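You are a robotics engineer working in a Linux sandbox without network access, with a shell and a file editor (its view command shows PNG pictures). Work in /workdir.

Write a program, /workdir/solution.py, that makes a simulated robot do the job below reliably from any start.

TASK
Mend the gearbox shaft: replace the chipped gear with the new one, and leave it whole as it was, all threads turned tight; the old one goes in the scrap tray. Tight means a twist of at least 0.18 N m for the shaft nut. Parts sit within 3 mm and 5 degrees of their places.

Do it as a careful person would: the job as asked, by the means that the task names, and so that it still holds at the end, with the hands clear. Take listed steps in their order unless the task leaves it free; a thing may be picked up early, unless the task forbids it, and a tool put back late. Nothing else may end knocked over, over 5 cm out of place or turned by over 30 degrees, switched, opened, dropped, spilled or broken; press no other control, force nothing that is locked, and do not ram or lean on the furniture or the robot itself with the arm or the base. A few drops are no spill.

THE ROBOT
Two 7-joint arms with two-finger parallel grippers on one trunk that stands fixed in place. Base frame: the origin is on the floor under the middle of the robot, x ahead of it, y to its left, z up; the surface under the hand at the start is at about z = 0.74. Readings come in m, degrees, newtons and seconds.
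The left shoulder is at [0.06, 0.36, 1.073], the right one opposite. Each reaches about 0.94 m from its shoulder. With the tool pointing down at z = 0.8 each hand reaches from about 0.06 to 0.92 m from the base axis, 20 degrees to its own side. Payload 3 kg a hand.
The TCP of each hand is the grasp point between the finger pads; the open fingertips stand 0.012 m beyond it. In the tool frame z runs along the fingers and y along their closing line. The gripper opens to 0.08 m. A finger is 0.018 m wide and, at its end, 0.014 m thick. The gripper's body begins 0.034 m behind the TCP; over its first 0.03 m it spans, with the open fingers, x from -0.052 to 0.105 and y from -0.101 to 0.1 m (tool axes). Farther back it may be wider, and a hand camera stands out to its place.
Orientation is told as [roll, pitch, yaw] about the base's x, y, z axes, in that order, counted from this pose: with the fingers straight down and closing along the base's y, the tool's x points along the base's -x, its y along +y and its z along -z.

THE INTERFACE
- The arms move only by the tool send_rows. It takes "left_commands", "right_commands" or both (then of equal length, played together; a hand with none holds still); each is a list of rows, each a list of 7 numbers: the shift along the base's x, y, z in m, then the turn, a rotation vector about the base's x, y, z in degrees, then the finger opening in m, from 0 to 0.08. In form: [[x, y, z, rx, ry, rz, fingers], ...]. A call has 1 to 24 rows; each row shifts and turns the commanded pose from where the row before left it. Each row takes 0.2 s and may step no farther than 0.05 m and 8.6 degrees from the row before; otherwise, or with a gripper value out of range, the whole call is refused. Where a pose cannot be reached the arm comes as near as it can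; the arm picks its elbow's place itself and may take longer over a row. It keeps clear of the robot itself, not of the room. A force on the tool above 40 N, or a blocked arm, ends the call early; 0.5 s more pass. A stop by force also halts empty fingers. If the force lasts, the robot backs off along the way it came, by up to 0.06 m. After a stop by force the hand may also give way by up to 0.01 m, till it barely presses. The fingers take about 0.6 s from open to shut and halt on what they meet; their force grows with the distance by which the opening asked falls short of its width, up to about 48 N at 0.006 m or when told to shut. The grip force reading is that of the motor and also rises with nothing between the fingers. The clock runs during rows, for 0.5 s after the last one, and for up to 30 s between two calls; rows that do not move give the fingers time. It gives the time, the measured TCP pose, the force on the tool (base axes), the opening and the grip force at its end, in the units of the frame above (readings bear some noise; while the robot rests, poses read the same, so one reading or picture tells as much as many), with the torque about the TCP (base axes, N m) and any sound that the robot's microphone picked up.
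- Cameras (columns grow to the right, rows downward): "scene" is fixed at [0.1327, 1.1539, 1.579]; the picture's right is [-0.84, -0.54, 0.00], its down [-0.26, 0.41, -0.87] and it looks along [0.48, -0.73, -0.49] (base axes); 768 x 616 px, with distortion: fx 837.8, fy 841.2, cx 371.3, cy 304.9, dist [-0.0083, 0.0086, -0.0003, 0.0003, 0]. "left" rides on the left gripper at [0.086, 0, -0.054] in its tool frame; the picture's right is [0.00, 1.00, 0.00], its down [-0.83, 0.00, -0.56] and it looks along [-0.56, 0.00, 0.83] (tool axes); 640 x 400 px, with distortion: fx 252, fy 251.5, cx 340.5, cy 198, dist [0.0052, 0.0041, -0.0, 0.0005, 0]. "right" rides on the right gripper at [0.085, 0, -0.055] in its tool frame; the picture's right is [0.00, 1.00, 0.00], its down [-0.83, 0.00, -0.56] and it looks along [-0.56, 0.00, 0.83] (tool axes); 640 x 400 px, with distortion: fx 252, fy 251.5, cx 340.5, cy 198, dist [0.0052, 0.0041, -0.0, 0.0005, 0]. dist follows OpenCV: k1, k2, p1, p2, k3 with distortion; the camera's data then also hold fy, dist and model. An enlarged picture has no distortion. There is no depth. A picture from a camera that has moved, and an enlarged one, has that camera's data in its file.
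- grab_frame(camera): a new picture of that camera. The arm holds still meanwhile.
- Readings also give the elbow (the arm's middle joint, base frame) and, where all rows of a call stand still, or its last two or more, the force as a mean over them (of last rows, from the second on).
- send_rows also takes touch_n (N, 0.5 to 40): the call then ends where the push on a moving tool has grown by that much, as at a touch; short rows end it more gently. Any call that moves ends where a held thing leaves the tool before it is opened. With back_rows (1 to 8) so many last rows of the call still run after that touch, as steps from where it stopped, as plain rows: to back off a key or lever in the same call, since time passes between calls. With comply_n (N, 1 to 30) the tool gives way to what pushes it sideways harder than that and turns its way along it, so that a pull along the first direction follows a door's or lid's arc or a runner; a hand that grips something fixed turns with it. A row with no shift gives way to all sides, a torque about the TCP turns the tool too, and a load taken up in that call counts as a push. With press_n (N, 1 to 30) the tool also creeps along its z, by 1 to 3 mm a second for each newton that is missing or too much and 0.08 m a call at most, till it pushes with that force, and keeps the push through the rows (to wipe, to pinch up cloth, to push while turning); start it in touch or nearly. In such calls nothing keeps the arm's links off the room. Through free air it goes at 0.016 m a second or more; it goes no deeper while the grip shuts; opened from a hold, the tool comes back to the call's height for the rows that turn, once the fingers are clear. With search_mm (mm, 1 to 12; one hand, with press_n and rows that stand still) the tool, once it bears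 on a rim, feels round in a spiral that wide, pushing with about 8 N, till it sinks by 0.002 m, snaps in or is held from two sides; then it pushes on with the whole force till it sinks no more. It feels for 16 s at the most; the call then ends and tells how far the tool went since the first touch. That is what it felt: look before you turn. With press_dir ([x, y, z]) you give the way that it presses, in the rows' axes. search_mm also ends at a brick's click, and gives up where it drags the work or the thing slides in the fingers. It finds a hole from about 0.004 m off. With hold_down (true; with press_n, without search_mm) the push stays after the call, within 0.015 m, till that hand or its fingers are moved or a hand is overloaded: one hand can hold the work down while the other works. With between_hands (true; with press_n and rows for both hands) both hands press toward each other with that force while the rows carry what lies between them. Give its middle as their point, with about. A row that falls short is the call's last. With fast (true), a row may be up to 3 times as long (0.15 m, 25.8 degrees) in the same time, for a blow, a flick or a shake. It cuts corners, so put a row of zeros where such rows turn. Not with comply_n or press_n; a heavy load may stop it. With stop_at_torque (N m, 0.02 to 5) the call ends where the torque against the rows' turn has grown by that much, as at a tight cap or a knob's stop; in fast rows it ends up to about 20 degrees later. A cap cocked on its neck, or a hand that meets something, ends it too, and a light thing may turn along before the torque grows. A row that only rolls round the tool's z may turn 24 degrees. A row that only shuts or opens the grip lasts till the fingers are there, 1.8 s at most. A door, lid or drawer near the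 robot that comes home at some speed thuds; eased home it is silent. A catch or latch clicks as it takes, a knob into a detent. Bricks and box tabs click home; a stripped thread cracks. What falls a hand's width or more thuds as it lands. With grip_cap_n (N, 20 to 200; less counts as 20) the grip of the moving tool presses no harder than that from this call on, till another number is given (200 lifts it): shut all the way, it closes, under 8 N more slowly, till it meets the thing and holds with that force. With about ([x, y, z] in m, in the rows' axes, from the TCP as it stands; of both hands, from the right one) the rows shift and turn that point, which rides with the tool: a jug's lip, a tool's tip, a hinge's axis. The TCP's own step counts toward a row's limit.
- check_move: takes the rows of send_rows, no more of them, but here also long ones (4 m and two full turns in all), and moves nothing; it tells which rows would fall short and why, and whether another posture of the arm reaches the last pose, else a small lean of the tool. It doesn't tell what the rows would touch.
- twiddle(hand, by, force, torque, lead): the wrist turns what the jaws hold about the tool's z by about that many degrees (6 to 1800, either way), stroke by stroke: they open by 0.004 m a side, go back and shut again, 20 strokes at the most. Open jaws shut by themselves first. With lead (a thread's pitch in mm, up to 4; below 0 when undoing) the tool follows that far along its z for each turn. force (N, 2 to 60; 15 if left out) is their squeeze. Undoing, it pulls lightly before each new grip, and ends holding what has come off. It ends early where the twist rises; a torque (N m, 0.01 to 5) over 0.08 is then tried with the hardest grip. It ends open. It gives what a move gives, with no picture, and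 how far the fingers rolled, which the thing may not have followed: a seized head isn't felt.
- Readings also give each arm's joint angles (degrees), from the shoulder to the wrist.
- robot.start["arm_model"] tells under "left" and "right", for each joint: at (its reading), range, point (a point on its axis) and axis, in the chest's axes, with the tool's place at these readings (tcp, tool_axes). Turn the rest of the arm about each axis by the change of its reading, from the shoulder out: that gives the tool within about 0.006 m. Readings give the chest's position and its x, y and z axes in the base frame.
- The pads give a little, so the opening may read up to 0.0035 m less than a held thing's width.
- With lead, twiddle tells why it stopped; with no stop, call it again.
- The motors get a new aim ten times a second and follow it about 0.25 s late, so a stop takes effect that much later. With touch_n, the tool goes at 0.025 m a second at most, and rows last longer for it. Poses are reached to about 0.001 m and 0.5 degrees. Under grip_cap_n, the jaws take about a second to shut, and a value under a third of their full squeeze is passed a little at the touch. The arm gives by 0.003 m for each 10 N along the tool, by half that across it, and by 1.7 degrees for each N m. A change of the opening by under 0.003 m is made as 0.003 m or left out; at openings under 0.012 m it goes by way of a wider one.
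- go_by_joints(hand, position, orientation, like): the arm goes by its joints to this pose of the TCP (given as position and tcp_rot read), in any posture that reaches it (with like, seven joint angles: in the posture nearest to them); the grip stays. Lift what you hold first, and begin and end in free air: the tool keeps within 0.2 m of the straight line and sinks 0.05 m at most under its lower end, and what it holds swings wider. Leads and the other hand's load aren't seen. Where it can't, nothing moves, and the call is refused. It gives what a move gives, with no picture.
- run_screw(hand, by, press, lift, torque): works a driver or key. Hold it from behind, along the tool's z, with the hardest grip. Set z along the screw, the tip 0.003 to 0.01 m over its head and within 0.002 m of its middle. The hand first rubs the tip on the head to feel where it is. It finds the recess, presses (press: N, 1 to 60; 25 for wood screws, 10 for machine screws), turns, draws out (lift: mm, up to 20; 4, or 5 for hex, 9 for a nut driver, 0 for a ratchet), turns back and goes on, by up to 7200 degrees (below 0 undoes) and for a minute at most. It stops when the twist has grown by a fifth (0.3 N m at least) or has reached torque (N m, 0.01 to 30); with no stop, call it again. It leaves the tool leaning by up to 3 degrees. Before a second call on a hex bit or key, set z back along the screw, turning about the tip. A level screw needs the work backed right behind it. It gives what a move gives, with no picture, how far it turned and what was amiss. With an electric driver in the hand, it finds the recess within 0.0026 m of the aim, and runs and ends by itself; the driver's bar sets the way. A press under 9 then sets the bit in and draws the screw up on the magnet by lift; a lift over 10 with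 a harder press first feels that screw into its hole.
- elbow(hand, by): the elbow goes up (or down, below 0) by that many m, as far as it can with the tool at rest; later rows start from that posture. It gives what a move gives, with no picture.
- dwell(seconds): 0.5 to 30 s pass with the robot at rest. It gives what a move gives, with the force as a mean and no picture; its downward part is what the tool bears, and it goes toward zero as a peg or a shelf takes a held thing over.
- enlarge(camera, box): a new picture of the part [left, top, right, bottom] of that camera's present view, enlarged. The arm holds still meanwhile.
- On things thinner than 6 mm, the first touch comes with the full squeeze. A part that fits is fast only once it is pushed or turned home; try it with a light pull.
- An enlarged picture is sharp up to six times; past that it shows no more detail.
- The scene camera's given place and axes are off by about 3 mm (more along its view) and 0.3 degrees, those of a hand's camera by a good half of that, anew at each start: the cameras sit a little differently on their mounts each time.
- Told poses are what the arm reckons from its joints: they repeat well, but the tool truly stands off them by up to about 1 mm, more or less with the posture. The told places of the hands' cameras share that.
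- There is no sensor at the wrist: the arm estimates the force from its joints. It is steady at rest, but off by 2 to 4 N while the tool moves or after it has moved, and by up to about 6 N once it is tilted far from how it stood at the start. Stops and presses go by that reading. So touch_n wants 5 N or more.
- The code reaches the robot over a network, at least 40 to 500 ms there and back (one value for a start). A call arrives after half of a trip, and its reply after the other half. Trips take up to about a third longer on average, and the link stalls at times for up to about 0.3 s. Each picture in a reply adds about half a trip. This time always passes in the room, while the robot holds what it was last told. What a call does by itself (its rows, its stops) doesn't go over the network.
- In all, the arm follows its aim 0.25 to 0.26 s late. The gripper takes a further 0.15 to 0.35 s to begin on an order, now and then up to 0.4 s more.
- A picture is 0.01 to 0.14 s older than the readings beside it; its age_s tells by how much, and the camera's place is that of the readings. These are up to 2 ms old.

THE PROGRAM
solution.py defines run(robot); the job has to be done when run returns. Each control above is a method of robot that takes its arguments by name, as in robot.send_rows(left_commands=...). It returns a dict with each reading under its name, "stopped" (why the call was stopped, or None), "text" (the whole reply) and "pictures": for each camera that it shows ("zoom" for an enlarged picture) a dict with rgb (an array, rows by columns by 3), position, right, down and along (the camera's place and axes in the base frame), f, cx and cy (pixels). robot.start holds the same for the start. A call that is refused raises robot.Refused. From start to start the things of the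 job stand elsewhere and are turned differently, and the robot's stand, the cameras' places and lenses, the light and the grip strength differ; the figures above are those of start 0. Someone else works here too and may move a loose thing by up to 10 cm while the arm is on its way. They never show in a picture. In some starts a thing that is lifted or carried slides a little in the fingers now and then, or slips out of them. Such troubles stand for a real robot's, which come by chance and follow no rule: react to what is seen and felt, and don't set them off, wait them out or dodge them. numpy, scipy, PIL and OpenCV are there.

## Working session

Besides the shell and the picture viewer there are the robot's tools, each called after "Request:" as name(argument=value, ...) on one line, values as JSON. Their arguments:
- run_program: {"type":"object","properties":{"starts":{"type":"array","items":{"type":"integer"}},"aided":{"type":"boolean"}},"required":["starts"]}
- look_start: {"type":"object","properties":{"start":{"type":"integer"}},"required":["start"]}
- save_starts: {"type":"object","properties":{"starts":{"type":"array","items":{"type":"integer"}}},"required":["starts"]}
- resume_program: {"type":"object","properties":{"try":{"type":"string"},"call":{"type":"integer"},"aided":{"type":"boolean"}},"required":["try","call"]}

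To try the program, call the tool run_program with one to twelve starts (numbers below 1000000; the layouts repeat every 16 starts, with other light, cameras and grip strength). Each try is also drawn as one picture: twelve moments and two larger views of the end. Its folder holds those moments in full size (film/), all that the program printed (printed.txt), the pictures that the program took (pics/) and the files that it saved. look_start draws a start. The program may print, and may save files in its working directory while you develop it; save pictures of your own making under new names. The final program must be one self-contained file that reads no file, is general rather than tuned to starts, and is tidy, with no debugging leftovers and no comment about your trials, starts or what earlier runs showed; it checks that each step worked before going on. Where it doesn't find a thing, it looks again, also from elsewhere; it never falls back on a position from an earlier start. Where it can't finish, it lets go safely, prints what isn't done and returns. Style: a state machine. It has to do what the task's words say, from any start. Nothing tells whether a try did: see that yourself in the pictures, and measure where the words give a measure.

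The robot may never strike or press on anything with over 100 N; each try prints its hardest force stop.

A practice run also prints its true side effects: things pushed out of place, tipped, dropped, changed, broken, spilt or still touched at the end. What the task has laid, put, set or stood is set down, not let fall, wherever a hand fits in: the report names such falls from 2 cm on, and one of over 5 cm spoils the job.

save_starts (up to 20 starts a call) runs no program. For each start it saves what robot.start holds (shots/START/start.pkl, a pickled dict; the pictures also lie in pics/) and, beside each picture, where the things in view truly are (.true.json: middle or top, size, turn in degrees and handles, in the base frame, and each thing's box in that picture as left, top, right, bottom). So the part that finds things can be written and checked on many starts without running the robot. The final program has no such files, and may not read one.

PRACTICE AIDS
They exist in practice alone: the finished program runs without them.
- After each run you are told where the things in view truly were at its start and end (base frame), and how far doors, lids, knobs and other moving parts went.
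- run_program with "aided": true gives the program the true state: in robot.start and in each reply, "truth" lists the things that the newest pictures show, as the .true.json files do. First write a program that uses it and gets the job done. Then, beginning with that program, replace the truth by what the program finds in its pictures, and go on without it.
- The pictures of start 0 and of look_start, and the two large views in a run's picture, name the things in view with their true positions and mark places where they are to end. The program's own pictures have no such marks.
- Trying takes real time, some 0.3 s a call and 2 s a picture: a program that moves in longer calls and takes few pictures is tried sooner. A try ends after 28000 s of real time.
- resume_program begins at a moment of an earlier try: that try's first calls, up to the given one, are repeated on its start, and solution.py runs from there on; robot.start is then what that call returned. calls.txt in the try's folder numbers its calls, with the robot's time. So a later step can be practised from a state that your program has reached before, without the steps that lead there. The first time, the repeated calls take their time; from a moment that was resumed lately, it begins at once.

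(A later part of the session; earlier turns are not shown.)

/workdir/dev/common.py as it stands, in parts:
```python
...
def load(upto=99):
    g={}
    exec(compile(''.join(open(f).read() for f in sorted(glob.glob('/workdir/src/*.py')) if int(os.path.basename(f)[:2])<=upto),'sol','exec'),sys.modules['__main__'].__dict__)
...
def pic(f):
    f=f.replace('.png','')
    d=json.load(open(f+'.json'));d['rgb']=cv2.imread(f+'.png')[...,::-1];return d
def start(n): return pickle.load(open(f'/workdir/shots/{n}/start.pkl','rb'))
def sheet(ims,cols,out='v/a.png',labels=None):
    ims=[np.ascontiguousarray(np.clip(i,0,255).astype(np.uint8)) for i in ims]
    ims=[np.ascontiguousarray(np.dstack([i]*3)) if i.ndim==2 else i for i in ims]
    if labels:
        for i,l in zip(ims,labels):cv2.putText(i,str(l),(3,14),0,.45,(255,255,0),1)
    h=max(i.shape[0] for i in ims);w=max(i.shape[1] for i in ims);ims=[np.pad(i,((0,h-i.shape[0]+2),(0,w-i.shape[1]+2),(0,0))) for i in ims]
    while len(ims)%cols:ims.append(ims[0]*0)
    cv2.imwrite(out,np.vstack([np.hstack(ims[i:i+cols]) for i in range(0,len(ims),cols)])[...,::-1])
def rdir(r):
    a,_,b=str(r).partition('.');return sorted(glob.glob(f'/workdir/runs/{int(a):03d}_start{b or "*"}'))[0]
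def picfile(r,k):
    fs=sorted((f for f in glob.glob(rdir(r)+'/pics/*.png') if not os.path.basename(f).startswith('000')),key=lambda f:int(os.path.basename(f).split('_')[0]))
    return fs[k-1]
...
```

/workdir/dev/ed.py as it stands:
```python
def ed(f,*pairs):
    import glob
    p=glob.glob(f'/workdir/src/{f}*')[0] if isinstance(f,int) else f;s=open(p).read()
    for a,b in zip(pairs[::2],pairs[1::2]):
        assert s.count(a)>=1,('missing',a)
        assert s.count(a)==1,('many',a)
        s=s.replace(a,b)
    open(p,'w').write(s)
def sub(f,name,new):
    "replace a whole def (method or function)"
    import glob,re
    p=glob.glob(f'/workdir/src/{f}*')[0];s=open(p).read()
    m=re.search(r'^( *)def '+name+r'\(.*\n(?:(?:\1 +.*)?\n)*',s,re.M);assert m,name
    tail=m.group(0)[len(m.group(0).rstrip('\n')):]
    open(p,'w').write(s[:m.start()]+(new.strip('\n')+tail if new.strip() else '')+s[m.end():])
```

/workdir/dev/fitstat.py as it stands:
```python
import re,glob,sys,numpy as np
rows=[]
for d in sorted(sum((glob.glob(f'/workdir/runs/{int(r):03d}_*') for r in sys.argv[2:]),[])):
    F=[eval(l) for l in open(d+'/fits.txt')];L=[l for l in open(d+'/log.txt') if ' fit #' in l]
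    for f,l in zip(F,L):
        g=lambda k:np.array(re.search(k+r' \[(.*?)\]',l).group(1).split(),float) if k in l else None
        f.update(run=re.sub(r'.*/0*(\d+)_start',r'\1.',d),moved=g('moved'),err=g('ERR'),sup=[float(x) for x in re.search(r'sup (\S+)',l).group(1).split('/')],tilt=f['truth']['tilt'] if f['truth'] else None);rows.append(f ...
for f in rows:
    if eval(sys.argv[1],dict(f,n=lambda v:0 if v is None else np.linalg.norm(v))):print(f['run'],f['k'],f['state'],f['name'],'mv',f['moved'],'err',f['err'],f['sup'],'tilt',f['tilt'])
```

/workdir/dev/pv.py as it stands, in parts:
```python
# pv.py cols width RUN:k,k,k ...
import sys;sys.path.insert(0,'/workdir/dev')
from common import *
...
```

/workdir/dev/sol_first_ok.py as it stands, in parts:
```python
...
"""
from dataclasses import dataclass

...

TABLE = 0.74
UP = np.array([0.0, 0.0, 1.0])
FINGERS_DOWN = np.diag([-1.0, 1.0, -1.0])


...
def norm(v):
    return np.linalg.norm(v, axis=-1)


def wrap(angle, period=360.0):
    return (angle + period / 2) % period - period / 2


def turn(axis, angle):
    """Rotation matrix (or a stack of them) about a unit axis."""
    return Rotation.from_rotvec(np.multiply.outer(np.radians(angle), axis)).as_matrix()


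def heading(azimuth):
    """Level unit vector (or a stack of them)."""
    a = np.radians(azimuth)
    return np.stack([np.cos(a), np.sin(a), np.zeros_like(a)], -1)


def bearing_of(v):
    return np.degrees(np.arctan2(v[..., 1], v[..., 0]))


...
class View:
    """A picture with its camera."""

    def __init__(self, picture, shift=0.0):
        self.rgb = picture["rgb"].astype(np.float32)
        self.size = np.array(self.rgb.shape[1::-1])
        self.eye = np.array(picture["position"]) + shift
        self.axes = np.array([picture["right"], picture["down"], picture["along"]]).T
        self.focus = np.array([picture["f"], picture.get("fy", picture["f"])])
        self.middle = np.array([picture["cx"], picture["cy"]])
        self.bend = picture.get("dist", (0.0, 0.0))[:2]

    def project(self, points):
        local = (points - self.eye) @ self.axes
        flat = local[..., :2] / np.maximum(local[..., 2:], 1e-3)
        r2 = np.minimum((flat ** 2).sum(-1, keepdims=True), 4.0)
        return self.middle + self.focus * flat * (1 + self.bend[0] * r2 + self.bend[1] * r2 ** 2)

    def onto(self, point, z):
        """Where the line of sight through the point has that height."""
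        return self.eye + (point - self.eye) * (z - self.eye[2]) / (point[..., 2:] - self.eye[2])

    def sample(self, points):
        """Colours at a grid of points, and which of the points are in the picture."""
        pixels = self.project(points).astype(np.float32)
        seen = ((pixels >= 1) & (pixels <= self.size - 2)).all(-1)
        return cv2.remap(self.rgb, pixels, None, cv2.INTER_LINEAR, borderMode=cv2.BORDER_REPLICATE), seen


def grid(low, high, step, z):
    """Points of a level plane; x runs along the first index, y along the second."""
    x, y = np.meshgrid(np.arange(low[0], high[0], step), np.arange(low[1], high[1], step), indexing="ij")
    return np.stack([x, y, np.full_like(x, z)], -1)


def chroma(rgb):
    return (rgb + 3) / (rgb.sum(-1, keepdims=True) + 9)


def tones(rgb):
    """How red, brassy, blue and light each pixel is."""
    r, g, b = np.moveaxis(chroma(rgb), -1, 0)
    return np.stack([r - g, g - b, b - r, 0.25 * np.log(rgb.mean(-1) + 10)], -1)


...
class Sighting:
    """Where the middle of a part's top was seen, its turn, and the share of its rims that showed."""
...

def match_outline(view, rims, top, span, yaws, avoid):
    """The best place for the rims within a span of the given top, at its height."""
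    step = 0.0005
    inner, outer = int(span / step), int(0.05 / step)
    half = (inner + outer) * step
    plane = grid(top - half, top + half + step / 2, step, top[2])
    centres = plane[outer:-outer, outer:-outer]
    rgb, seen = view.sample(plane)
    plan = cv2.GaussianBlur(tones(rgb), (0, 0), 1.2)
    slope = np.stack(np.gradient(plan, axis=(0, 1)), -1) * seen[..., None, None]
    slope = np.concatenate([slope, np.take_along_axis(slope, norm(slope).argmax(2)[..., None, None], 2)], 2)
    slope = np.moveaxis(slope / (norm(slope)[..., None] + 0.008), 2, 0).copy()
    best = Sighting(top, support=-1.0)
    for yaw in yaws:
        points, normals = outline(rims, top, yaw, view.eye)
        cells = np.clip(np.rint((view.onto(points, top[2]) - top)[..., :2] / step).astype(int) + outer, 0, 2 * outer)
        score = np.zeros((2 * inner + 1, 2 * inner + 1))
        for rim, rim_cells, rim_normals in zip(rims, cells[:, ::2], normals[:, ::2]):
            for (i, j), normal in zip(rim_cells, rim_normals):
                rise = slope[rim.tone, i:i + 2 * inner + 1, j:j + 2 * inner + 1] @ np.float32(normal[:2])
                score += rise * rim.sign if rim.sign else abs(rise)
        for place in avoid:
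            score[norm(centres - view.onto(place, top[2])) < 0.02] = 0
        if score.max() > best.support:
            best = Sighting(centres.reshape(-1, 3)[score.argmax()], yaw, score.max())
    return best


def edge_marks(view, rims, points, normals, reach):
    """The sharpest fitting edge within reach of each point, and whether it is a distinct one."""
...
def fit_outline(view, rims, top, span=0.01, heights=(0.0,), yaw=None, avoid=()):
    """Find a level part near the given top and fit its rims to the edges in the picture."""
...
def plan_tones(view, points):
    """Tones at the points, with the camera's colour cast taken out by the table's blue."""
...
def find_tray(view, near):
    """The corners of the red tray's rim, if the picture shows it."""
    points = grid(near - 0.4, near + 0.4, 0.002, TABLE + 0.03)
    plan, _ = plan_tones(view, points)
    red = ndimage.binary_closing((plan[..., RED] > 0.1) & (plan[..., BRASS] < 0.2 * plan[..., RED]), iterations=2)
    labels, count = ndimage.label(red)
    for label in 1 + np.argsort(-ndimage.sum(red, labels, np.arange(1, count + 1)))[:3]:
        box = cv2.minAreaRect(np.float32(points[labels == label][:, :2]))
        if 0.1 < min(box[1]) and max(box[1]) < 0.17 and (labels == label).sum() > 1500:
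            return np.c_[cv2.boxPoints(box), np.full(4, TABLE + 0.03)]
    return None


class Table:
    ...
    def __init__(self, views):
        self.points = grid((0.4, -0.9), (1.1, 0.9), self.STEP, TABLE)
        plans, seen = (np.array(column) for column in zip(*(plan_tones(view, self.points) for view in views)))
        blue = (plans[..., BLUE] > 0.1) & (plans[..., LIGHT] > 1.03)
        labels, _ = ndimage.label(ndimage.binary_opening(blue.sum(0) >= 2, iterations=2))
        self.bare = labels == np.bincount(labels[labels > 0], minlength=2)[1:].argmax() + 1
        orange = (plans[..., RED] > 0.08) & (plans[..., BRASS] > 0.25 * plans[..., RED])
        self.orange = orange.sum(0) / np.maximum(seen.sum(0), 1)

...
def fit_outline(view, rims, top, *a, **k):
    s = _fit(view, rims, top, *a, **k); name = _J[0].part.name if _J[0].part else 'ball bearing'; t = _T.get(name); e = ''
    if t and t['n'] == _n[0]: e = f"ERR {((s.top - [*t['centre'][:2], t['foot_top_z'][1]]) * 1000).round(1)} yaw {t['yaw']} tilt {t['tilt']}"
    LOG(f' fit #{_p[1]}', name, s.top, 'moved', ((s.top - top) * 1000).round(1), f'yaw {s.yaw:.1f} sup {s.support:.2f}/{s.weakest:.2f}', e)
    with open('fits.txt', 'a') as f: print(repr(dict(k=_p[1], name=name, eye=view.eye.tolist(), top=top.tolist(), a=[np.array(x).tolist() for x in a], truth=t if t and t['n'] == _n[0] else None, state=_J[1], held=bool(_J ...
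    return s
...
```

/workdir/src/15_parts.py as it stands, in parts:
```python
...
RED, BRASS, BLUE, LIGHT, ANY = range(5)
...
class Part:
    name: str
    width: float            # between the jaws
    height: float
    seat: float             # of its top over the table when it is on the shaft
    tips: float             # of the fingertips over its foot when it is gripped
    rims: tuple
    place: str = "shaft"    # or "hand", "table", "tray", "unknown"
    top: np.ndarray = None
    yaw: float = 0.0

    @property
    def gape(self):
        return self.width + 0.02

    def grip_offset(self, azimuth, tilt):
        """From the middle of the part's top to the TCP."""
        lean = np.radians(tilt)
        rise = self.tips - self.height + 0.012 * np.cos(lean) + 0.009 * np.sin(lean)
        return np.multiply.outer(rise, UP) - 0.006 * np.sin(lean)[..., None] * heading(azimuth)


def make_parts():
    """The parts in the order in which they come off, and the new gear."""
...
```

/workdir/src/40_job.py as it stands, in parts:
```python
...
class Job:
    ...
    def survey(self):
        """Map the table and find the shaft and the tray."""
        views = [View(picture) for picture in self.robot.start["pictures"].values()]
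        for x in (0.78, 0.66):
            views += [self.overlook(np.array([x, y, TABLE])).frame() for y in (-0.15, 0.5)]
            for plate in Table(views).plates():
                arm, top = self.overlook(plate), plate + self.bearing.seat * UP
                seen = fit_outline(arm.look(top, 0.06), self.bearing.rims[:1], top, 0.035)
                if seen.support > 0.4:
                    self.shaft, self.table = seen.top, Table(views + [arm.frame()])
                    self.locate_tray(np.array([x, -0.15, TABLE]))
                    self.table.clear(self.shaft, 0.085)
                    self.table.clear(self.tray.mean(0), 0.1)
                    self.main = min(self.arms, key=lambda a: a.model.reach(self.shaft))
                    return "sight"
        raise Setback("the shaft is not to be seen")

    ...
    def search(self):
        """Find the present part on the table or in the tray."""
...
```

View /workdir/v/b.png

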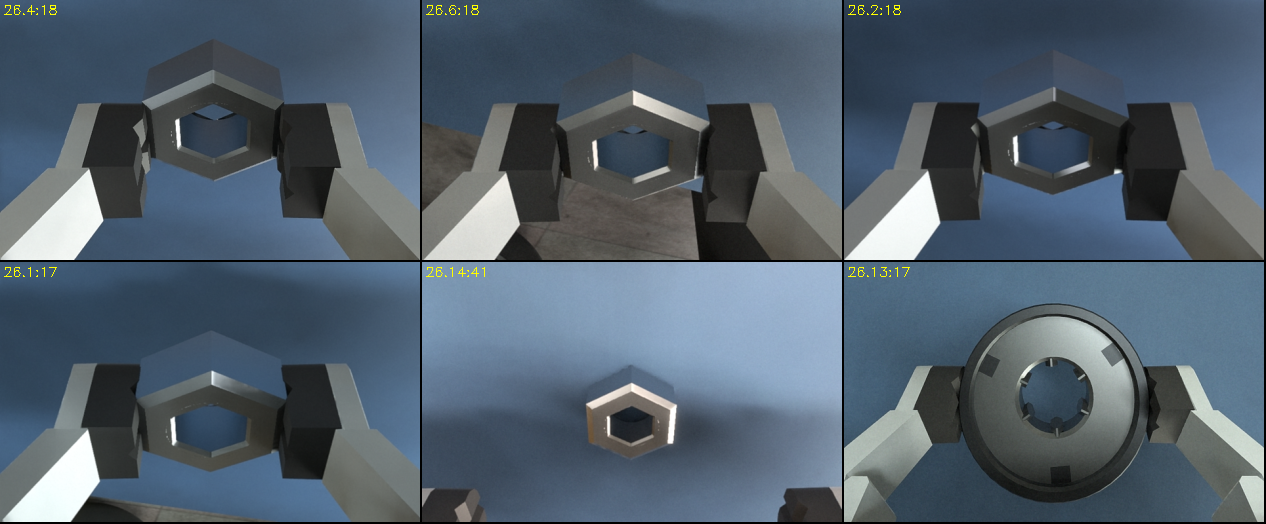

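```bash
cd /workdir && python dev/fitstat.py "not held and state in ('fetch','search','drag') and a[0]<.05 and (sup[0]<.7 or sup[1]<.45 or (err is not None and n(err[:2])>2.5 and state!='search'))" 26 | sed -E 's/ +/ /g' | cut -c1-130; python dev/fitstat.py "not held and state in ('fetch','search','drag') and a[0]<.05" 26 | wc -l;  python dev/fitstat.py "not held and state in ('unscrew','screw','press','pull_off','sight') and (sup[0]<.6 or n(err)>2.5 and state!='sight')" 26 | sed -E 's/ +/ /g' | cut -c1-130
```

```text
26.1 24 fetch chipped gear mv [-3.1 -2.5 -0. ] err [-3.1 -2.5 0.3] [0.77, 0.66] tilt 0
26.1 28 search chipped gear mv [ -0. -0.2 -13.3] err [-2.4 -1.9 -7. ] [0.63, 0.36] tilt 0
26.1 35 search small gear mv [ -0.3 -0.9 -15.5] err [ 1.2 -0.9 -5.3] [0.62, 0.23] tilt 0
26.1 45 fetch shaft nut mv [ 0.2 -0.7 -0.1] err [ 0.2 -0.7 -0.1] [0.54, 0.29] tilt 0
26.1 48 fetch shaft nut mv [-1.2 -0.1 -0.3] err [ 0.1 -0.8 -0.3] [0.5, 0.21] tilt 0
26.1 51 fetch shaft nut mv [-1.7 -0.1 -0.4] err [-0.3 -0.7 -0.4] [0.52, 0.23] tilt 0
26.1 54 fetch shaft nut mv [-1.4 -0.1 -0.3] err [ 0. -0.7 -0.3] [0.56, 0.32] tilt 0
26.11 24 fetch chipped gear mv [-3. 1.2 -1.2] err [-3. 1.2 -0.9] [0.67, 0.57] tilt 0
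26.11 26 search chipped gear mv [-0.6 0.2 0.9] err None [0.45, 0.12] tilt None
26.11 27 search chipped gear mv [ 2.9 0.9 -18.8] err None [0.61, 0.41] tilt None
26.11 28 drag chipped gear mv [ 0.3 0.4 -1.2] err None [0.32, 0.2] tilt None
26.11 30 search chipped gear mv [ -6.3 5.2 -23.6] err None [0.6, 0.2] tilt None
26.11 32 drag chipped gear mv [-1. 0.9 -0.3] err None [0.4, 0.14] tilt None
26.11 34 search chipped gear mv [-2.2 1.3 -6. ] err None [0.54, 0.09] tilt None
26.11 36 drag chipped gear mv [-1. -0. 1.2] err None [0.38, 0.21] tilt None
26.11 40 search chipped gear mv [ 0.1 -0.2 -47.2] err None [0.68, 0.46] tilt None
26.11 42 search chipped gear mv [ 2.2 -1.7 -3. ] err None [0.39, 0.18] tilt None
26.11 43 search chipped gear mv [ 0.1 -0.2 -47.2] err None [0.68, 0.46] tilt None
26.11 45 search chipped gear mv [ 0.1 -0.1 -46.5] err None [0.64, 0.38] tilt None
26.11 47 search chipped gear mv [ 0.1 -0.2 -46.5] err None [0.62, 0.34] tilt None
26.11 49 search chipped gear mv [ 0.1 -0.1 -47. ] err None [0.68, 0.46] tilt None
26.11 51 search chipped gear mv [ 0.1 -0.3 -47.3] err None [0.66, 0.43] tilt None
26.11 53 search chipped gear mv [ -0. -0.3 -48.1] err None [0.67, 0.45] tilt None
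26.11 55 search chipped gear mv [ 0.2 -0.2 -47.8] err None [0.69, 0.48] tilt None
26.11 57 search chipped gear mv [ 0. -0.3 -46.8] err None [0.64, 0.38] tilt None
26.11 59 search chipped gear mv [ 0.1 -0.1 -46.7] err None [0.65, 0.39] tilt None
26.13 21 fetch chipped gear mv [-1.6 -1.3 -0.2] err [-2.6 -1.3 0.1] [0.75, 0.57] tilt 0
26.13 39 fetch shaft nut mv [ 1.4 -0. -0. ] err [ 0.4 -0. -0. ] [0.67, 0.54] tilt 0
26.14 41 fetch shaft nut mv [-1.4 0.6 -0.1] err [ 0.6 -0.4 -0.1] [0.57, 0.36] tilt 0
26.15 21 fetch chipped gear mv [-1.8 -4.7 2.2] err [-1.8 -2.7 2.5] [0.75, 0.75] tilt 0
26.15 22 fetch chipped gear mv [-0.2 -0.1 -0.2] err [-2. -2.8 2.2] [0.84, 0.84] tilt 0
26.15 26 search chipped gear mv [ 1.5 -0.3 -9. ] err [-1.9 -3.7 -2.7] [0.64, 0.36] tilt 0
26.2 43 fetch synchro hub mv [ 21.1 -18.5 5.3] err [-28.4 -82. 5.3] [0.03, 0.0] tilt 0
26.2 51 fetch shaft nut mv [-1.7 -0.8 0.3] err [0.3 1.2 0.3] [0.67, 0.46] tilt 0
26.4 29 search chipped gear mv [ 1.2 1.2 -11.6] err [-2.5 -0.1 -5.3] [0.67, 0.39] tilt 0
26.4 41 fetch shaft nut mv [-5.8 -1.8 -0.6] err [ 0.2 -0.8 -0.6] [0.64, 0.45] tilt 0
26.4 42 fetch shaft nut mv [-0. 0.1 -0.5] err [ 0.7 -0.5 -0.5] [0.64, 0.41] tilt 0
26.5 16 search ball bearing mv [ -0.1 -0.3 -15.3] err [ 1.6 -0.1 -5.3] [0.64, 0.29] tilt 0
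26.5 28 search chipped gear mv [ 0.2 0. -8.9] err [-2. -0.6 -2.6] [0.62, 0.34] tilt 0
26.5 29 fetch new gear mv [21.2 19.3 5.8] err [ -4.4 -26.7 6.1] [0.07, 0.04] tilt 0
26.6 25 search chipped gear mv [ -0.2 1.2 -15.1] err [-1.2 -0.2 -4.8] [0.44, 0.43] tilt 0
26.6 27 search chipped gear mv [ 1.4 0.7 -7.6] err [-1.2 -0.2 2.7] [0.6, 0.23] tilt 0
26.6 38 search chipped gear mv [ 10.6 -4.5 -32.9] err [ 62.6 544.4 -22.6] [0.46, 0.2] tilt 0
26.6 39 search chipped gear mv [ 0.7 -1.7 -24.8] err [-49.2 576.3 -14.5] [0.37, 0.0] tilt 0
26.6 43 search chipped gear mv [ -0.2 -0.2 -46.3] err [ 55.2 546.5 -36. ] [0.61, 0.34] tilt 0
26.6 45 search chipped gear mv [ -0.3 -0.2 -46.1] err [ 55.2 546.4 -35.8] [0.6, 0.34] tilt 0
26.6 47 search chipped gear mv [ -0.3 -0.1 -46.2] err [ 55.1 546.4 -35.9] [0.62, 0.38] tilt 0
26.6 49 search chipped gear mv [ -0.2 -0.4 -46.5] err [ 55.1 546.4 -36.2] [0.62, 0.36] tilt 0
26.6 51 search chipped gear mv [ -0.1 -0.2 -45.8] err [ 55.2 546.4 -35.5] [0.6, 0.34] tilt 0
26.6 53 search chipped gear mv [ -0.2 -0.2 -46.2] err [ 55.1 546.4 -35.9] [0.61, 0.36] tilt 0
26.6 55 search chipped gear mv [ -0.1 0.5 -43.1] err [ 55.3 547.1 -32.8] [0.51, 0.38] tilt 0
26.6 57 search chipped gear mv [ 0. -0.3 -46.8] err [ 55.3 546.7 -36.5] [0.63, 0.39] tilt 0
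26.6 59 search chipped gear mv [ -0.1 -0.4 -45.9] err [ 55.3 546.7 -35.6] [0.62, 0.34] tilt 0
26.6 61 search chipped gear mv [ -0. 0.2 -43.7] err [ 55.3 547.4 -33.4] [0.51, 0.32] tilt 0
26.6 63 search chipped gear mv [ -0.1 -0.4 -45.8] err [ 55.2 546.7 -35.5] [0.63, 0.41] tilt 0
26.6 65 search chipped gear mv [ -0. -0.3 -38.1] err [ 55.3 546.8 -27.8] [0.54, 0.18] tilt 0
26.6 67 search chipped gear mv [ -4.6 -4. -30.2] err [ 51.9 544. -19.9] [0.61, 0.21] tilt 0
26.6 69 search chipped gear mv [ 3.9 -2. -10.1] err [5.570e+01 5.473e+02 2.000e-01] [0.48, 0.21] tilt 0
26.6 78 search chipped gear mv [ 2.2 1.8 -7.2] err [-1.2 -0.2 3.1] [0.61, 0.25] tilt 0
26.7 25 fetch chipped gear mv [-2.4 -3.3 0.1] err [-2.4 -2.3 0.4] [0.87, 0.8] tilt 0
26.7 26 fetch chipped gear mv [0.1 0.3 0.1] err [-2.4 -2. 0.4] [0.87, 0.79] tilt 0
26.7 30 search chipped gear mv [ 0.1 0. -10.4] err [-2.6 -2.3 -4.1] [0.66, 0.41] tilt 0
26.9 25 search chipped gear mv [ 0.5 -1.7 -10.9] err [-0. 0.8 -4.6] [0.6, 0.38] tilt 0
246
```

```bash
cd /workdir && cat > dev/face.py <<'E'
import sys;sys.path.insert(0,'/workdir/dev')
from common import *;load(30)
D={}
for d in sorted(glob.glob('/workdir/runs/026_*')):
    r=re.sub(r'.*/0*(\d+)_start',r'\1.',d);done=set()
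    for l in open(d+'/fits.txt'):
        f=eval(l);t=f['truth']
        if f['held'] or not t or f['state'] not in('search','fetch','drag') or f['a'][0]>.05 or f['k'] in done:continue
        top=np.array([*t['centre'][:2],t['foot_top_z'][1]])
        if norm((top-f['top'])[:2])>.01:continue
        done.add(f['k']);v=View(pic(picfile(r,f['k'])));v.eye=np.array(f['eye'])
        P=[p for p in make_parts() if p.name==f['name']][0]
        s=fit_outline(v,P.rims,top,.006)
        g=grid(s.top-.055,s.top+.055,.0005,s.top[2]);pl,seen=plan_tones(v,g);rad=norm(g-s.top)
        D.setdefault(f['name'],[]).append([np.median(pl[(abs(rad-q)<.001)&seen],0) for q in (.0105,.0145,.018,.0235,.027)])
for n,a in D.items():
    a=np.array(a);print(n,len(a))
    for i,q in enumerate((.0105,.0145,.018,.0235,.027)):print('  ',q,*(f'{k} {a[:,i,j].min():.2f}..{a[:,i,j].max():.2f}' for j,k in enumerate(('red','brass','blue','light'))))
E
time python dev/face.py
```

```text
new gear 51
   0.0105 red -0.05..0.08 brass -0.03..0.22 blue -0.27..0.08 light 0.98..1.17
   0.0145 red -0.02..0.08 brass -0.01..0.04 blue -0.11..0.03 light 1.17..1.41
   0.018 red -0.02..0.07 brass -0.01..0.04 blue -0.11..0.03 light 1.19..1.41
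   0.0235 red -0.02..0.07 brass -0.01..0.04 blue -0.11..0.03 light 1.20..1.41
   0.027 red -0.03..0.07 brass -0.01..0.04 blue -0.10..0.03 light 1.16..1.40
chipped gear 28
   0.0105 red -0.02..0.30 brass -0.03..0.27 blue -0.49..0.05 light 0.91..1.17
   0.0145 red 0.07..0.19 brass 0.04..0.10 blue -0.29..-0.12 light 1.10..1.24
   0.018 red 0.07..0.19 brass 0.04..0.07 blue -0.27..-0.11 light 1.06..1.24
   0.0235 red 0.07..0.19 brass 0.04..0.08 blue -0.26..-0.11 light 1.06..1.24
   0.027 red 0.06..0.19 brass 0.02..0.07 blue -0.26..-0.08 light 1.07..1.23
spacer 8
   0.0105 red -0.09..-0.07 brass -0.09..-0.08 blue 0.15..0.17 light 1.03..1.07
   0.0145 red -0.03..-0.02 brass -0.02..-0.01 blue 0.03..0.04 light 1.05..1.10
   0.018 red -0.08..-0.07 brass -0.08..-0.07 blue 0.14..0.16 light 1.22..1.25
   0.0235 red -0.08..-0.07 brass -0.08..-0.07 blue 0.14..0.16 light 1.23..1.27
   0.027 red -0.08..-0.07 brass -0.08..-0.07 blue 0.14..0.16 light 1.23..1.27
small gear 31
   0.0105 red -0.04..-0.01 brass -0.06..0.03 blue -0.01..0.10 light 1.08..1.13
   0.0145 red -0.02..-0.00 brass -0.02..0.00 blue 0.00..0.03 light 1.29..1.38
   0.018 red -0.02..-0.00 brass -0.02..0.01 blue -0.01..0.03 light 1.28..1.38
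   0.0235 red -0.01..0.09 brass 0.04..0.24 blue -0.32..-0.03 light 1.23..1.35
   0.027 red -0.08..-0.07 brass -0.08..-0.07 blue 0.15..0.16 light 1.18..1.26
synchro hub 66
   0.0105 red -0.06..-0.03 brass -0.07..-0.02 blue 0.06..0.13 light 1.07..1.28
   0.0145 red -0.03..-0.01 brass -0.01..0.01 blue -0.00..0.03 light 1.30..1.51
   0.018 red -0.03..-0.01 brass -0.01..0.01 blue -0.00..0.03 light 1.29..1.50
   0.0235 red -0.03..-0.01 brass -0.01..0.01 blue -0.00..0.03 light 1.25..1.47
   0.027 red -0.03..-0.01 brass -0.02..-0.00 blue 0.01..0.05 light 1.13..1.33
ball bearing 9
   0.0105 red -0.07..-0.06 brass -0.07..-0.04 blue 0.11..0.15 light 1.04..1.22
   0.0145 red -0.05..0.01 brass -0.03..0.02 blue -0.03..0.08 light 1.20..1.38
   0.018 red 0.23..0.42 brass 0.02..0.04 blue -0.46..-0.25 light 1.16..1.25
   0.0235 red -0.05..-0.03 brass -0.04..-0.02 blue 0.06..0.10 light 1.18..1.23
   0.027 red -0.08..-0.07 brass -0.08..-0.06 blue 0.14..0.17 light 1.18..1.23
shaft nut 13
   0.0105 red -0.02..0.00 brass -0.01..0.02 blue -0.01..0.02 light 1.19..1.39
   0.0145 red -0.02..-0.01 brass -0.01..0.00 blue 0.01..0.03 light 1.21..1.26
   0.018 red -0.08..-0.08 brass -0.08..-0.07 blue 0.15..0.16 light 1.16..1.21
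   0.0235 red -0.08..-0.08 brass -0.08..-0.08 blue 0.16..0.17 light 1.18..1.23
   0.027 red -0.08..-0.08 brass -0.08..-0.08 blue 0.16..0.17 light 1.19..1.23
real	0m16.483s
user	0m15.306s
sys	0m0.639s
```

```bash
cd /workdir && python - <<'E'
import sys;sys.path.insert(0,'/workdir/dev')
from common import *;load(30)
pts=grid((0.4,-.9),(1.1,.9),.005,TABLE)
def b(v):
    rgb,seen=v.sample(pts);bl=tones(rgb)[...,BLUE]
    return round(float(np.percentile(bl[seen],90)),3) if seen.sum()>100 else None
for d in sorted(glob.glob('/workdir/runs/026_*')):
    r=re.sub(r'.*/0*(\d+)_start',r'\1.',d)
    print(r,[b(View(pic(picfile(r,k)))) for k in (1,2,3,4,5)],end='; ')
print()
for n in sorted(int(os.path.basename(x)) for x in glob.glob('shots/*')):
    print(n,[b(View(p)) for p in start(n)['pictures'].values()],end='; ')
E
```

```text
26.1 [0.162, 0.186, 0.176, 0.192, 0.162]; 26.11 [0.187, 0.174, 0.167, 0.186, 0.187]; 26.13 [0.174, 0.158, 0.157, 0.168, 0.175]; 26.14 [0.162, 0.109, 0.101, 0.119, 0.162]; 26.15 [0.175, 0.146, 0.14, 0.152, 0.176]; 26.2 [0.128, 0.173, 0.166, 0.183, 0.127]; 26.3 [0.176, 0.164, 0.149, 0.169, 0.178]; 26.4 [0.19, 0.179, 0.173, 0.188, 0.19]; 26.5 [0.151, 0.109, 0.097, 0.117, 0.152]; 26.6 [0.177, 0.141, 0.131, 0.149, 0.177]; 26.7 [0.168, 0.185, 0.179, 0.191, 0.169]; 26.9 [0.06, 0.16, 0.043, 0.064, 0.061]; 
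0 [0.177, 0.202, 0.194]; 1 [0.189, 0.165, 0.198]; 2 [0.155, 0.132, 0.19]; 3 [0.166, 0.181, 0.174]; 4 [0.178, 0.189, 0.188]; 5 [0.158, 0.153, 0.118]; 6 [0.173, 0.176, 0.155]; 7 [0.189, 0.174, 0.2]; 8 [0.176, 0.203, 0.192]; 9 [0.157, 0.062, 0.174]; 10 [0.174, 0.192, 0.188]; 11 [0.189, 0.191, 0.189]; 12 [0.175, 0.187, 0.175]; 13 [0.183, 0.179, 0.173]; 14 [0.186, 0.162, 0.124]; 15 [0.177, 0.175, 0.157]; 16 [0.18, 0.169, 0.175]; 17 [0.186, 0.191, 0.209]; 18 [0.164, 0.172, 0.173]; 19 [0.189, 0.164, 0.187]; 20 [0.196, 0.217, 0.256]; 21 [0.172, 0.279, 0.175]; 22 [0.172, 0.175, 0.189]; 25 [0.159, 0.175, 0.205]; 28 [0.173, 0.174, 0.186]; 29 [0.161, 0.176, 0.159]; 30 [0.199, 0.197, 0.198]; 1003 [0.178, 0.205, 0.183]; 50009 [0.18, 0.184, 0.156]; 777778 [0.167, 0.174, 0.187]; 
```

```bash
cd /workdir && cp -r src src_026 && python - <<'E'
import sys;sys.path.insert(0,'dev')
from ed import *
ed(20,'''    """A picture with its camera."""

    def __init__(self, picture, shift=0.0):''','''    """A picture with its camera. The colour cast is taken out, by the table's blue unless a gain is given."""

    def __init__(self, picture, shift=0.0, gain=None):''',
'''        self.bend = picture.get("dist", (0.0, 0.0))[:2]
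''','''        self.bend = picture.get("dist", (0.0, 0.0))[:2]
        self.gain = self.balance() if gain is None else gain
        self.rgb *= self.gain

    def balance(self):
        rgb, seen = self.sample(grid(*WORKSPACE, 0.005, TABLE))
        rgb = rgb[seen] if seen.sum() > 100 else self.rgb.reshape(-1, 3)
        blue = tones(rgb)[:, BLUE]
        return np.float32(TABLE_COLOUR) / (1 + np.median(rgb[blue > np.percentile(blue, 90) - 0.04], axis=0))
''',
'''        return cv2.remap(self.rgb, pixels, None, cv2.INTER_LINEAR, borderMode=cv2.BORDER_REPLICATE), seen
''','''        return cv2.remap(self.rgb, pixels, None, cv2.INTER_LINEAR, borderMode=cv2.BORDER_REPLICATE), seen

    def plan(self, points):
        """Tones at a grid of points, zero outside the picture."""
        rgb, seen = self.sample(points)
        return tones(rgb) * seen[..., None]
''',
'''def chroma(rgb):
    return (rgb + 3) / (rgb.sum(-1, keepdims=True) + 9)


''','')
ed(22,'np.moveaxis(chroma(rgb), -1, 0)','np.moveaxis((rgb + 3) / (rgb.sum(-1, keepdims=True) + 9), -1, 0)')
ed(10,'TABLE = 0.74\n','TABLE = 0.74\nTABLE_COLOUR = (96, 127, 158)\nWORKSPACE = (0.4, -0.9), (1.1, 0.9)\n')
sub(24,'plan_tones','')
ed(24,'plan, _ = plan_tones(view, points)','plan = view.plan(points)',
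'grid((0.4, -0.9), (1.1, 0.9), self.STEP','grid(*WORKSPACE, self.STEP',
'plans, seen = (np.array(column) for column in zip(*(plan_tones(view, self.points) for view in views)))','plans = np.array([view.plan(self.points) for view in views])',
'np.maximum(seen.sum(0), 1)','np.maximum(plans.any(-1).sum(0), 1)')
ed(22,'''    yaw: float = 0.0
    support''','''    yaw: float = 0.0
    lean: float = 0.0       # about the line between the fingers that hold it
    support''')
sub(22,'outline','''
def outline(rims, top, yaw, lean, eye):
    """Points round each rim as seen from the eye, and their outward normals; lean is a rotation matrix."""
    angles = np.arange(56) * 360 / 56
    points, normals = [], []
    for rim in rims:
        skew = wrap(angles, 60) * rim.hexagon
        radius = rim.radius / np.cos(np.radians(skew)) - rim.teeth * (np.arange(56) % 2)
        normal = heading(yaw + angles - skew)
        point = heading(yaw + angles) * radius[:, None] - rim.below * UP
        wall_shows = rim.wall * ((eye - top - point) * normal).sum(-1) > 0
        points.append(point - abs(rim.wall) * wall_shows[:, None] * UP)
        normals.append(normal)
    return top + np.array(points) @ lean.T, np.array(normals)
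''')
ed(22,'def match_outline(view, rims, top, span, yaws, avoid):','def match_outline(view, rims, top, span, yaws, hinge, avoid):',
'''    for yaw in yaws:
        points, normals = outline(rims, top, yaw, view.eye)''','''    for yaw, lean in itertools.product(yaws, (0.0, -4.0, 4.0, -8.0, 8.0) if np.any(hinge) else (0.0,)):
        points, normals = outline(rims, top, yaw, turn(hinge, lean), view.eye)''',
'[score.argmax()], yaw, score.max())','[score.argmax()], yaw, lean, score.max())')
sub(22,'fit_outline','''
def fit_outline(view, rims, top, span=0.01, heights=(0.0,), yaw=None, hinge=(0, 0, 0), avoid=()):
    """Find a part near the given top and fit its rims to the picture. It is level, or leans about the hinge."""
    def placed(state):
        points, normals = outline(rims, state[:3], state[3], turn(hinge, state[4]), view.eye)
        return points + normals * state[5] * vague, normals

    def misses(state, marks, distinct, before):
        points, normals = placed(state)
        gaps = ((view.onto(marks, points[..., 2:]) - points) * normals).sum(-1)
        return np.r_[1000 * (gaps * distinct).ravel(), 0.03 * (state - before) / scales]

    yaws = np.arange(0, 60, 7.5) if rims[-1].hexagon else np.arange(0, 12, 1.6) if rims[-1].teeth else [0.0]
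    found = max((match_outline(view, rims, top + height * UP, span, yaws if yaw is None else [yaw], hinge, avoid)
                 for height in heights), key=lambda s: s.support)
    vague, scales = np.array([[[rim.vague]] for rim in rims]), np.array([0.001, 0.001, 0.001, 1, 1, 0.0002])
    state = np.r_[found.top, found.yaw, found.lean, 0.0]
    for reach in (0.0012, 0.0008, 0.0006):
        marks, distinct = edge_marks(view, rims, *placed(state), reach)
        result = optimize.least_squares(misses, state, args=(marks, distinct, state), loss="cauchy",
                                        f_scale=250 * reach, x_scale=scales)
        state = result.x
    shown = (distinct & (abs(result.fun[:distinct.size]).reshape(distinct.shape) < 0.3)).mean(1)
    return Sighting(state[:3], state[3], state[4], shown.mean(), shown.min())
''')
ed(10,'from dataclasses','import itertools\nfrom dataclasses')
E
cat > dev/inhand.py <<'E'
import sys,time;sys.path.insert(0,'/workdir/dev')
from common import *;load(30)
R={}
for d in sorted(sum((glob.glob(f'/workdir/runs/{int(r):03d}_*') for r in sys.argv[2:]),[])):
    r=re.sub(r'.*/0*(\d+)_start',r'\1.',d)
    for l in open(d+'/fits.txt'):
        f=eval(l);t=f['truth']
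        if not f['held'] or not t or not re.search(sys.argv[1],f['name']):continue
        P=[p for p in make_parts() if p.name==f['name']][0]
        v=View(pic(picfile(r,f['k'])),0,1.);v.eye=np.array(f['eye']);y=v.axes[:,0]*[1,1,0];y/=norm(y)
        top=np.array([*t['centre'][:2],np.mean(t['foot_top_z'])+P.height/2])
        t0=time.time();s=fit_outline(v,P.rims,np.array(f['top']),.006,(0,.003,-.003,-.006),bearing_of(y) if 'nut' in P.name else None,y)
        e=(s.top-top)*1000;R.setdefault(P.name,[]).append([*e,s.lean,t['tilt'],s.support,time.time()-t0])
        if P.name!='chipped gear' and (norm(e)>1.5 or t['tilt']>1 or abs(s.lean)>2 or s.support<.5):print(r,f['k'],P.name,e.round(1),'lean %.1f'%s.lean,t['tilt'],'%.2f/%.2f'%(s.support,s.weakest))
for n,a in R.items():a=np.array(a);print(n,len(a),a.mean(0).round(2),a.std(0).round(2))
E
python dev/inhand.py . 20 22 26
```

```text
20.2 18 shaft nut [2.  2.3 1.1] lean 1.3 0 0.75/0.68
20.9 18 small gear [-0.3  0.9  0.2] lean 2.6 0 0.92/0.84
22.0 11 small gear [ -2.6   0.5 -14.6] lean 1.9 0 0.59/0.52
26.1 18 ball bearing [-7.7 -1.9 -4.4] lean 0.5 1 0.38/0.29
26.1 21 small gear [ 0.5 -0.9  0.5] lean 2.2 0 0.92/0.84
26.1 22 spacer [ 0.8 -1.4  0.1] lean 1.0 0 0.86/0.75
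26.1 32 spacer [ 0.4 -1.3  0.7] lean 1.4 0 0.96/0.95
26.1 39 small gear [ -2.6  -0.2 -16. ] lean 0.3 0 0.54/0.30
26.11 20 synchro hub [-0.2  0.4 -0.2] lean -1.1 2 0.88/0.86
26.13 37 ball bearing [-7.   0.4 -4.7] lean 0.3 0 1.00/1.00
26.14 35 small gear [-2.6  0.2 -9.1] lean -0.2 0 0.50/0.00
26.14 42 shaft nut [-0.3 -0.7 -0.5] lean 3.5 4 0.72/0.64
26.15 17 synchro hub [-2.2 -1.3 -8.6] lean 16.1 0 0.25/0.04
26.15 32 small gear [-0.7  0.1 -4.5] lean 2.1 0 1.00/1.00
26.2 18 shaft nut [1.4 1.8 0.6] lean -0.5 2 0.87/0.84
26.2 35 new gear [-0.   0.6 -0.8] lean -4.3 0 0.61/0.21
26.3 16 ball bearing [-0.6  0.5  0.6] lean 2.3 2 1.00/1.00
26.3 19 small gear [-0.6  0.3  0.3] lean 2.6 0 0.88/0.88
26.3 33 new gear [ 2.8 -1.   3.2] lean 0.0 0 0.66/0.32
26.3 35 new gear [-0.5  0.2  1.8] lean 4.8 0 0.67/0.55
26.4 18 shaft nut [ 1.7 -0.2  0.1] lean -3.8 4 0.75/0.34
26.4 21 synchro hub [ -3.2  -2.8 -18.9] lean 5.6 0 0.15/0.09
26.4 22 small gear [1.  0.1 1.1] lean 2.7 0 0.95/0.89
26.4 35 small gear [-0.9  0.1 -2.8] lean 6.9 0 0.46/0.09
26.5 14 shaft nut [1.8 1.  1.3] lean 1.3 0 0.68/0.62
26.5 20 synchro hub [ -5.7  -2.6 -26.2] lean 14.6 0 0.04/0.04
26.5 21 small gear [0.2 0.2 0.4] lean 2.2 0 0.97/0.95
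26.6 18 shaft nut [2.7 0.6 1.4] lean -0.8 2 0.65/0.57
26.6 22 small gear [ -3.4  -2.8 -15.7] lean 1.7 0 0.31/0.00
26.7 18 shaft nut [1.2 0.8 1. ] lean 0.7 0 0.82/0.79
26.9 28 new gear [0.7 1.3 1.9] lean -0.0 0 0.59/0.18
shaft nut 20 [0.76 0.33 0.44 0.23 0.6  0.75 0.15] [0.86 0.77 0.49 1.27 1.28 0.08 0.01]
ball bearing 18 [-0.63  0.1  -0.38  0.14  0.28  0.97  0.15] [2.41 0.77 1.51 0.66 0.56 0.14 0.02]
synchro hub 21 [-0.49 -0.17 -2.55  1.89  0.19  0.79  0.15] [1.49 1.06 6.84 4.56 0.5  0.27 0.02]
small gear 23 [-0.57  0.04 -2.53  1.7   0.    0.84  0.17] [1.14 0.74 5.44 1.33 0.   0.2  0.03]
spacer 24 [0.14 0.11 0.24 1.07 0.12 0.88 0.16] [0.44 0.66 0.27 0.26 0.33 0.05 0.02]
chipped gear 24 [-2.1  -1.32  0.12  3.02  0.04  0.6   0.23] [4.03 3.29 3.11 3.89 0.2  0.14 0.02]
new gear 11 [0.18 0.1  0.51 0.13 0.09 0.82 0.21] [0.94 0.58 1.25 1.98 0.29 0.16 0.02]
```

```bash
cd /workdir && python - <<'E'
import sys;sys.path.insert(0,'/workdir/dev')
from common import *;load(30)
ims=[];L=[]
for r,k in [('26.13',37),('26.1',18),('26.1',39),('26.15',32),('26.3',33),('26.4',21)]:
    f=[f for f in map(eval,open(rdir(r)+'/fits.txt')) if f['k']==k][0];t=f['truth']
    P=[p for p in make_parts() if p.name==f['name']][0]
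    v=View(pic(picfile(r,k)),0,1.);v.eye=np.array(f['eye']);y=v.axes[:,0]*[1,1,0];y/=norm(y)
    print([l.strip()[:170] for l in open(rdir(r)+'/log.txt') if f'fit #{k} ' in l],t['centre'],t['foot_top_z'])
    for hs,hg in (((0,-.004,-.008),y*0),((0,),y),((0,.003,-.003,-.006),y)):
        s=fit_outline(v,P.rims,np.array(f['top']),.006,hs,None,hg);print('  ',s)
    im=v.rgb.copy()
    for p in v.project(outline(P.rims,s.top,s.yaw,turn(y,s.lean),v.eye)[0]).reshape(-1,2):cv2.circle(im,tuple(int(x) for x in p),2,(0,255,0),-1)
    ims.append(cv2.resize(im,(420,im.shape[0]*420//im.shape[1]),interpolation=cv2.INTER_AREA));L.append(f'{r}:{k}')
sheet(ims,3,'v/a.png',L)
E
```

```text
['[256 479]  fit #37 ball bearing [0.771  0.1688 0.9249] moved [ 0.1 -0.3  0. ] yaw 0.0 sup 1.00/1.00 ERR [ 0.  -0.2 -0.1] yaw -100.0 tilt 0'] [0.771, 0.169, 0.917] [0.91, 0.925]
   Sighting(top=array([0.771 , 0.1688, 0.9249]), yaw=np.float64(0.001758962345534065), lean=np.float64(0.0), support=np.float64(1.0), weakest=np.float64(1.0))
   Sighting(top=array([0.764 , 0.1694, 0.9203]), yaw=np.float64(-27.080783824060305), lean=np.float64(0.3036058430134976), support=np.float64(1.0), weakest=np.float64(1.0))
   Sighting(top=array([0.764 , 0.1694, 0.9203]), yaw=np.float64(-27.080783824060305), lean=np.float64(0.3036058430134976), support=np.float64(1.0), weakest=np.float64(1.0))
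['[103 212]  fit #18 ball bearing [0.6057 0.3395 0.7958] moved [ 0.6 -0.3  0.9] yaw 0.0 sup 0.94/0.88 ERR [ 0.7 -0.5 -0.2] yaw -77.0 tilt 1'] [0.605, 0.34, 0.788] [0.78, 0.796]
   Sighting(top=array([0.6057, 0.3394, 0.7957]), yaw=np.float64(-0.0009592692147642026), lean=np.float64(0.0), support=np.float64(0.9553571428571428), weakest=np.float64(0.9107142857142857))
   Sighting(top=array([0.5973, 0.3381, 0.7911]), yaw=np.float64(30.642640527537985), lean=np.float64(0.467058713783764), support=np.float64(0.375), weakest=np.float64(0.2857142857142857))
   Sighting(top=array([0.5973, 0.3381, 0.7911]), yaw=np.float64(30.642640527537985), lean=np.float64(0.467058713783764), support=np.float64(0.375), weakest=np.float64(0.2857142857142857))
['[241 473]  fit #39 small gear [0.7705 0.167  0.9309] moved [-0.2 -0.2  0.3] yaw -0.0 sup 0.64/0.29 ERR [ 0.5 -1.  -0.1] yaw -88.0 tilt 0'] [0.77, 0.168, 0.92] [0.909, 0.931]
   Sighting(top=array([0.7705, 0.167 , 0.9308]), yaw=np.float64(-0.0405657207796587), lean=np.float64(0.0), support=np.float64(0.6428571428571428), weakest=np.float64(0.2857142857142857))
   Sighting(top=array([0.7673, 0.1678, 0.9152]), yaw=np.float64(-45.6288792987731), lean=np.float64(0.9172473007284592), support=np.float64(0.4464285714285714), weakest=np.float64(0.14285714285714285))
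   Sighting(top=array([0.7674, 0.1678, 0.9151]), yaw=np.float64(-34.545151783405935), lean=np.float64(0.3122167933628091), support=np.float64(0.5357142857142857), weakest=np.float64(0.30357142857142855))
['[221 428]  fit #32 small gear [0.7694 0.1698 0.9356] moved [-0.2 -0.   0.8] yaw 0.0 sup 0.86/0.71 ERR [ 0.4 -0.2 -0.4] yaw -90.0 tilt 0'] [0.769, 0.17, 0.924] [0.913, 0.936]
   Sighting(top=array([0.7694, 0.1698, 0.9356]), yaw=np.float64(0.02142116676481025), lean=np.float64(4.1837584551659955e-20), support=np.float64(0.8571428571428572), weakest=np.float64(0.7142857142857143))
   Sighting(top=array([0.7691, 0.1699, 0.9347]), yaw=np.float64(21.84461393367341), lean=np.float64(1.8874352307344406), support=np.float64(0.8125), weakest=np.float64(0.6785714285714286))
   Sighting(top=array([0.7683, 0.1701, 0.9311]), yaw=np.float64(33.98420290939631), lean=np.float64(2.1154821188989503), support=np.float64(1.0), weakest=np.float64(1.0))
['[225 456]  fit #33 new gear [0.695 0.041 0.803] moved [-1.   0.2 -0.3] yaw 6.4 sup 0.96/0.91 ERR [0. 0. 0.] yaw 1.0 tilt 0'] [0.695, 0.041, 0.792] [0.781, 0.803]
   Sighting(top=array([0.695, 0.041, 0.803]), yaw=np.float64(6.399719295312168), lean=np.float64(8.372777201233167e-22), support=np.float64(0.9553571428571428), weakest=np.float64(0.9107142857142857))
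   Sighting(top=array([0.6978, 0.04  , 0.8063]), yaw=np.float64(4.1265568850268055), lean=np.float64(0.019544975289673555), support=np.float64(0.6607142857142857), weakest=np.float64(0.32142857142857145))
   Sighting(top=array([0.6978, 0.04  , 0.8063]), yaw=np.float64(4.1265568850268055), lean=np.float64(0.019544975289673555), support=np.float64(0.6607142857142857), weakest=np.float64(0.32142857142857145))
['[147 311]  fit #21 synchro hub [0.6937 0.5056 0.7991] moved [-0.6  0.2  0.4] yaw 0.0 sup 0.79/0.66 ERR [ 0.7 -0.4  0.1] yaw -62.0 tilt 0'] [0.693, 0.506, 0.79] [0.781, 0.799]
   Sighting(top=array([0.6937, 0.5056, 0.7991]), yaw=np.float64(0.008450936261462842), lean=np.float64(0.0), support=np.float64(0.7857142857142857), weakest=np.float64(0.6607142857142857))
   Sighting(top=array([0.6937, 0.5056, 0.7991]), yaw=np.float64(-0.064234030970028), lean=np.float64(0.24640280121852917), support=np.float64(0.7946428571428572), weakest=np.float64(0.6607142857142857))
   Sighting(top=array([0.6898, 0.5032, 0.7801]), yaw=np.float64(30.65096671569876), lean=np.float64(5.583137229035647), support=np.float64(0.15178571428571427), weakest=np.float64(0.08928571428571429))
```

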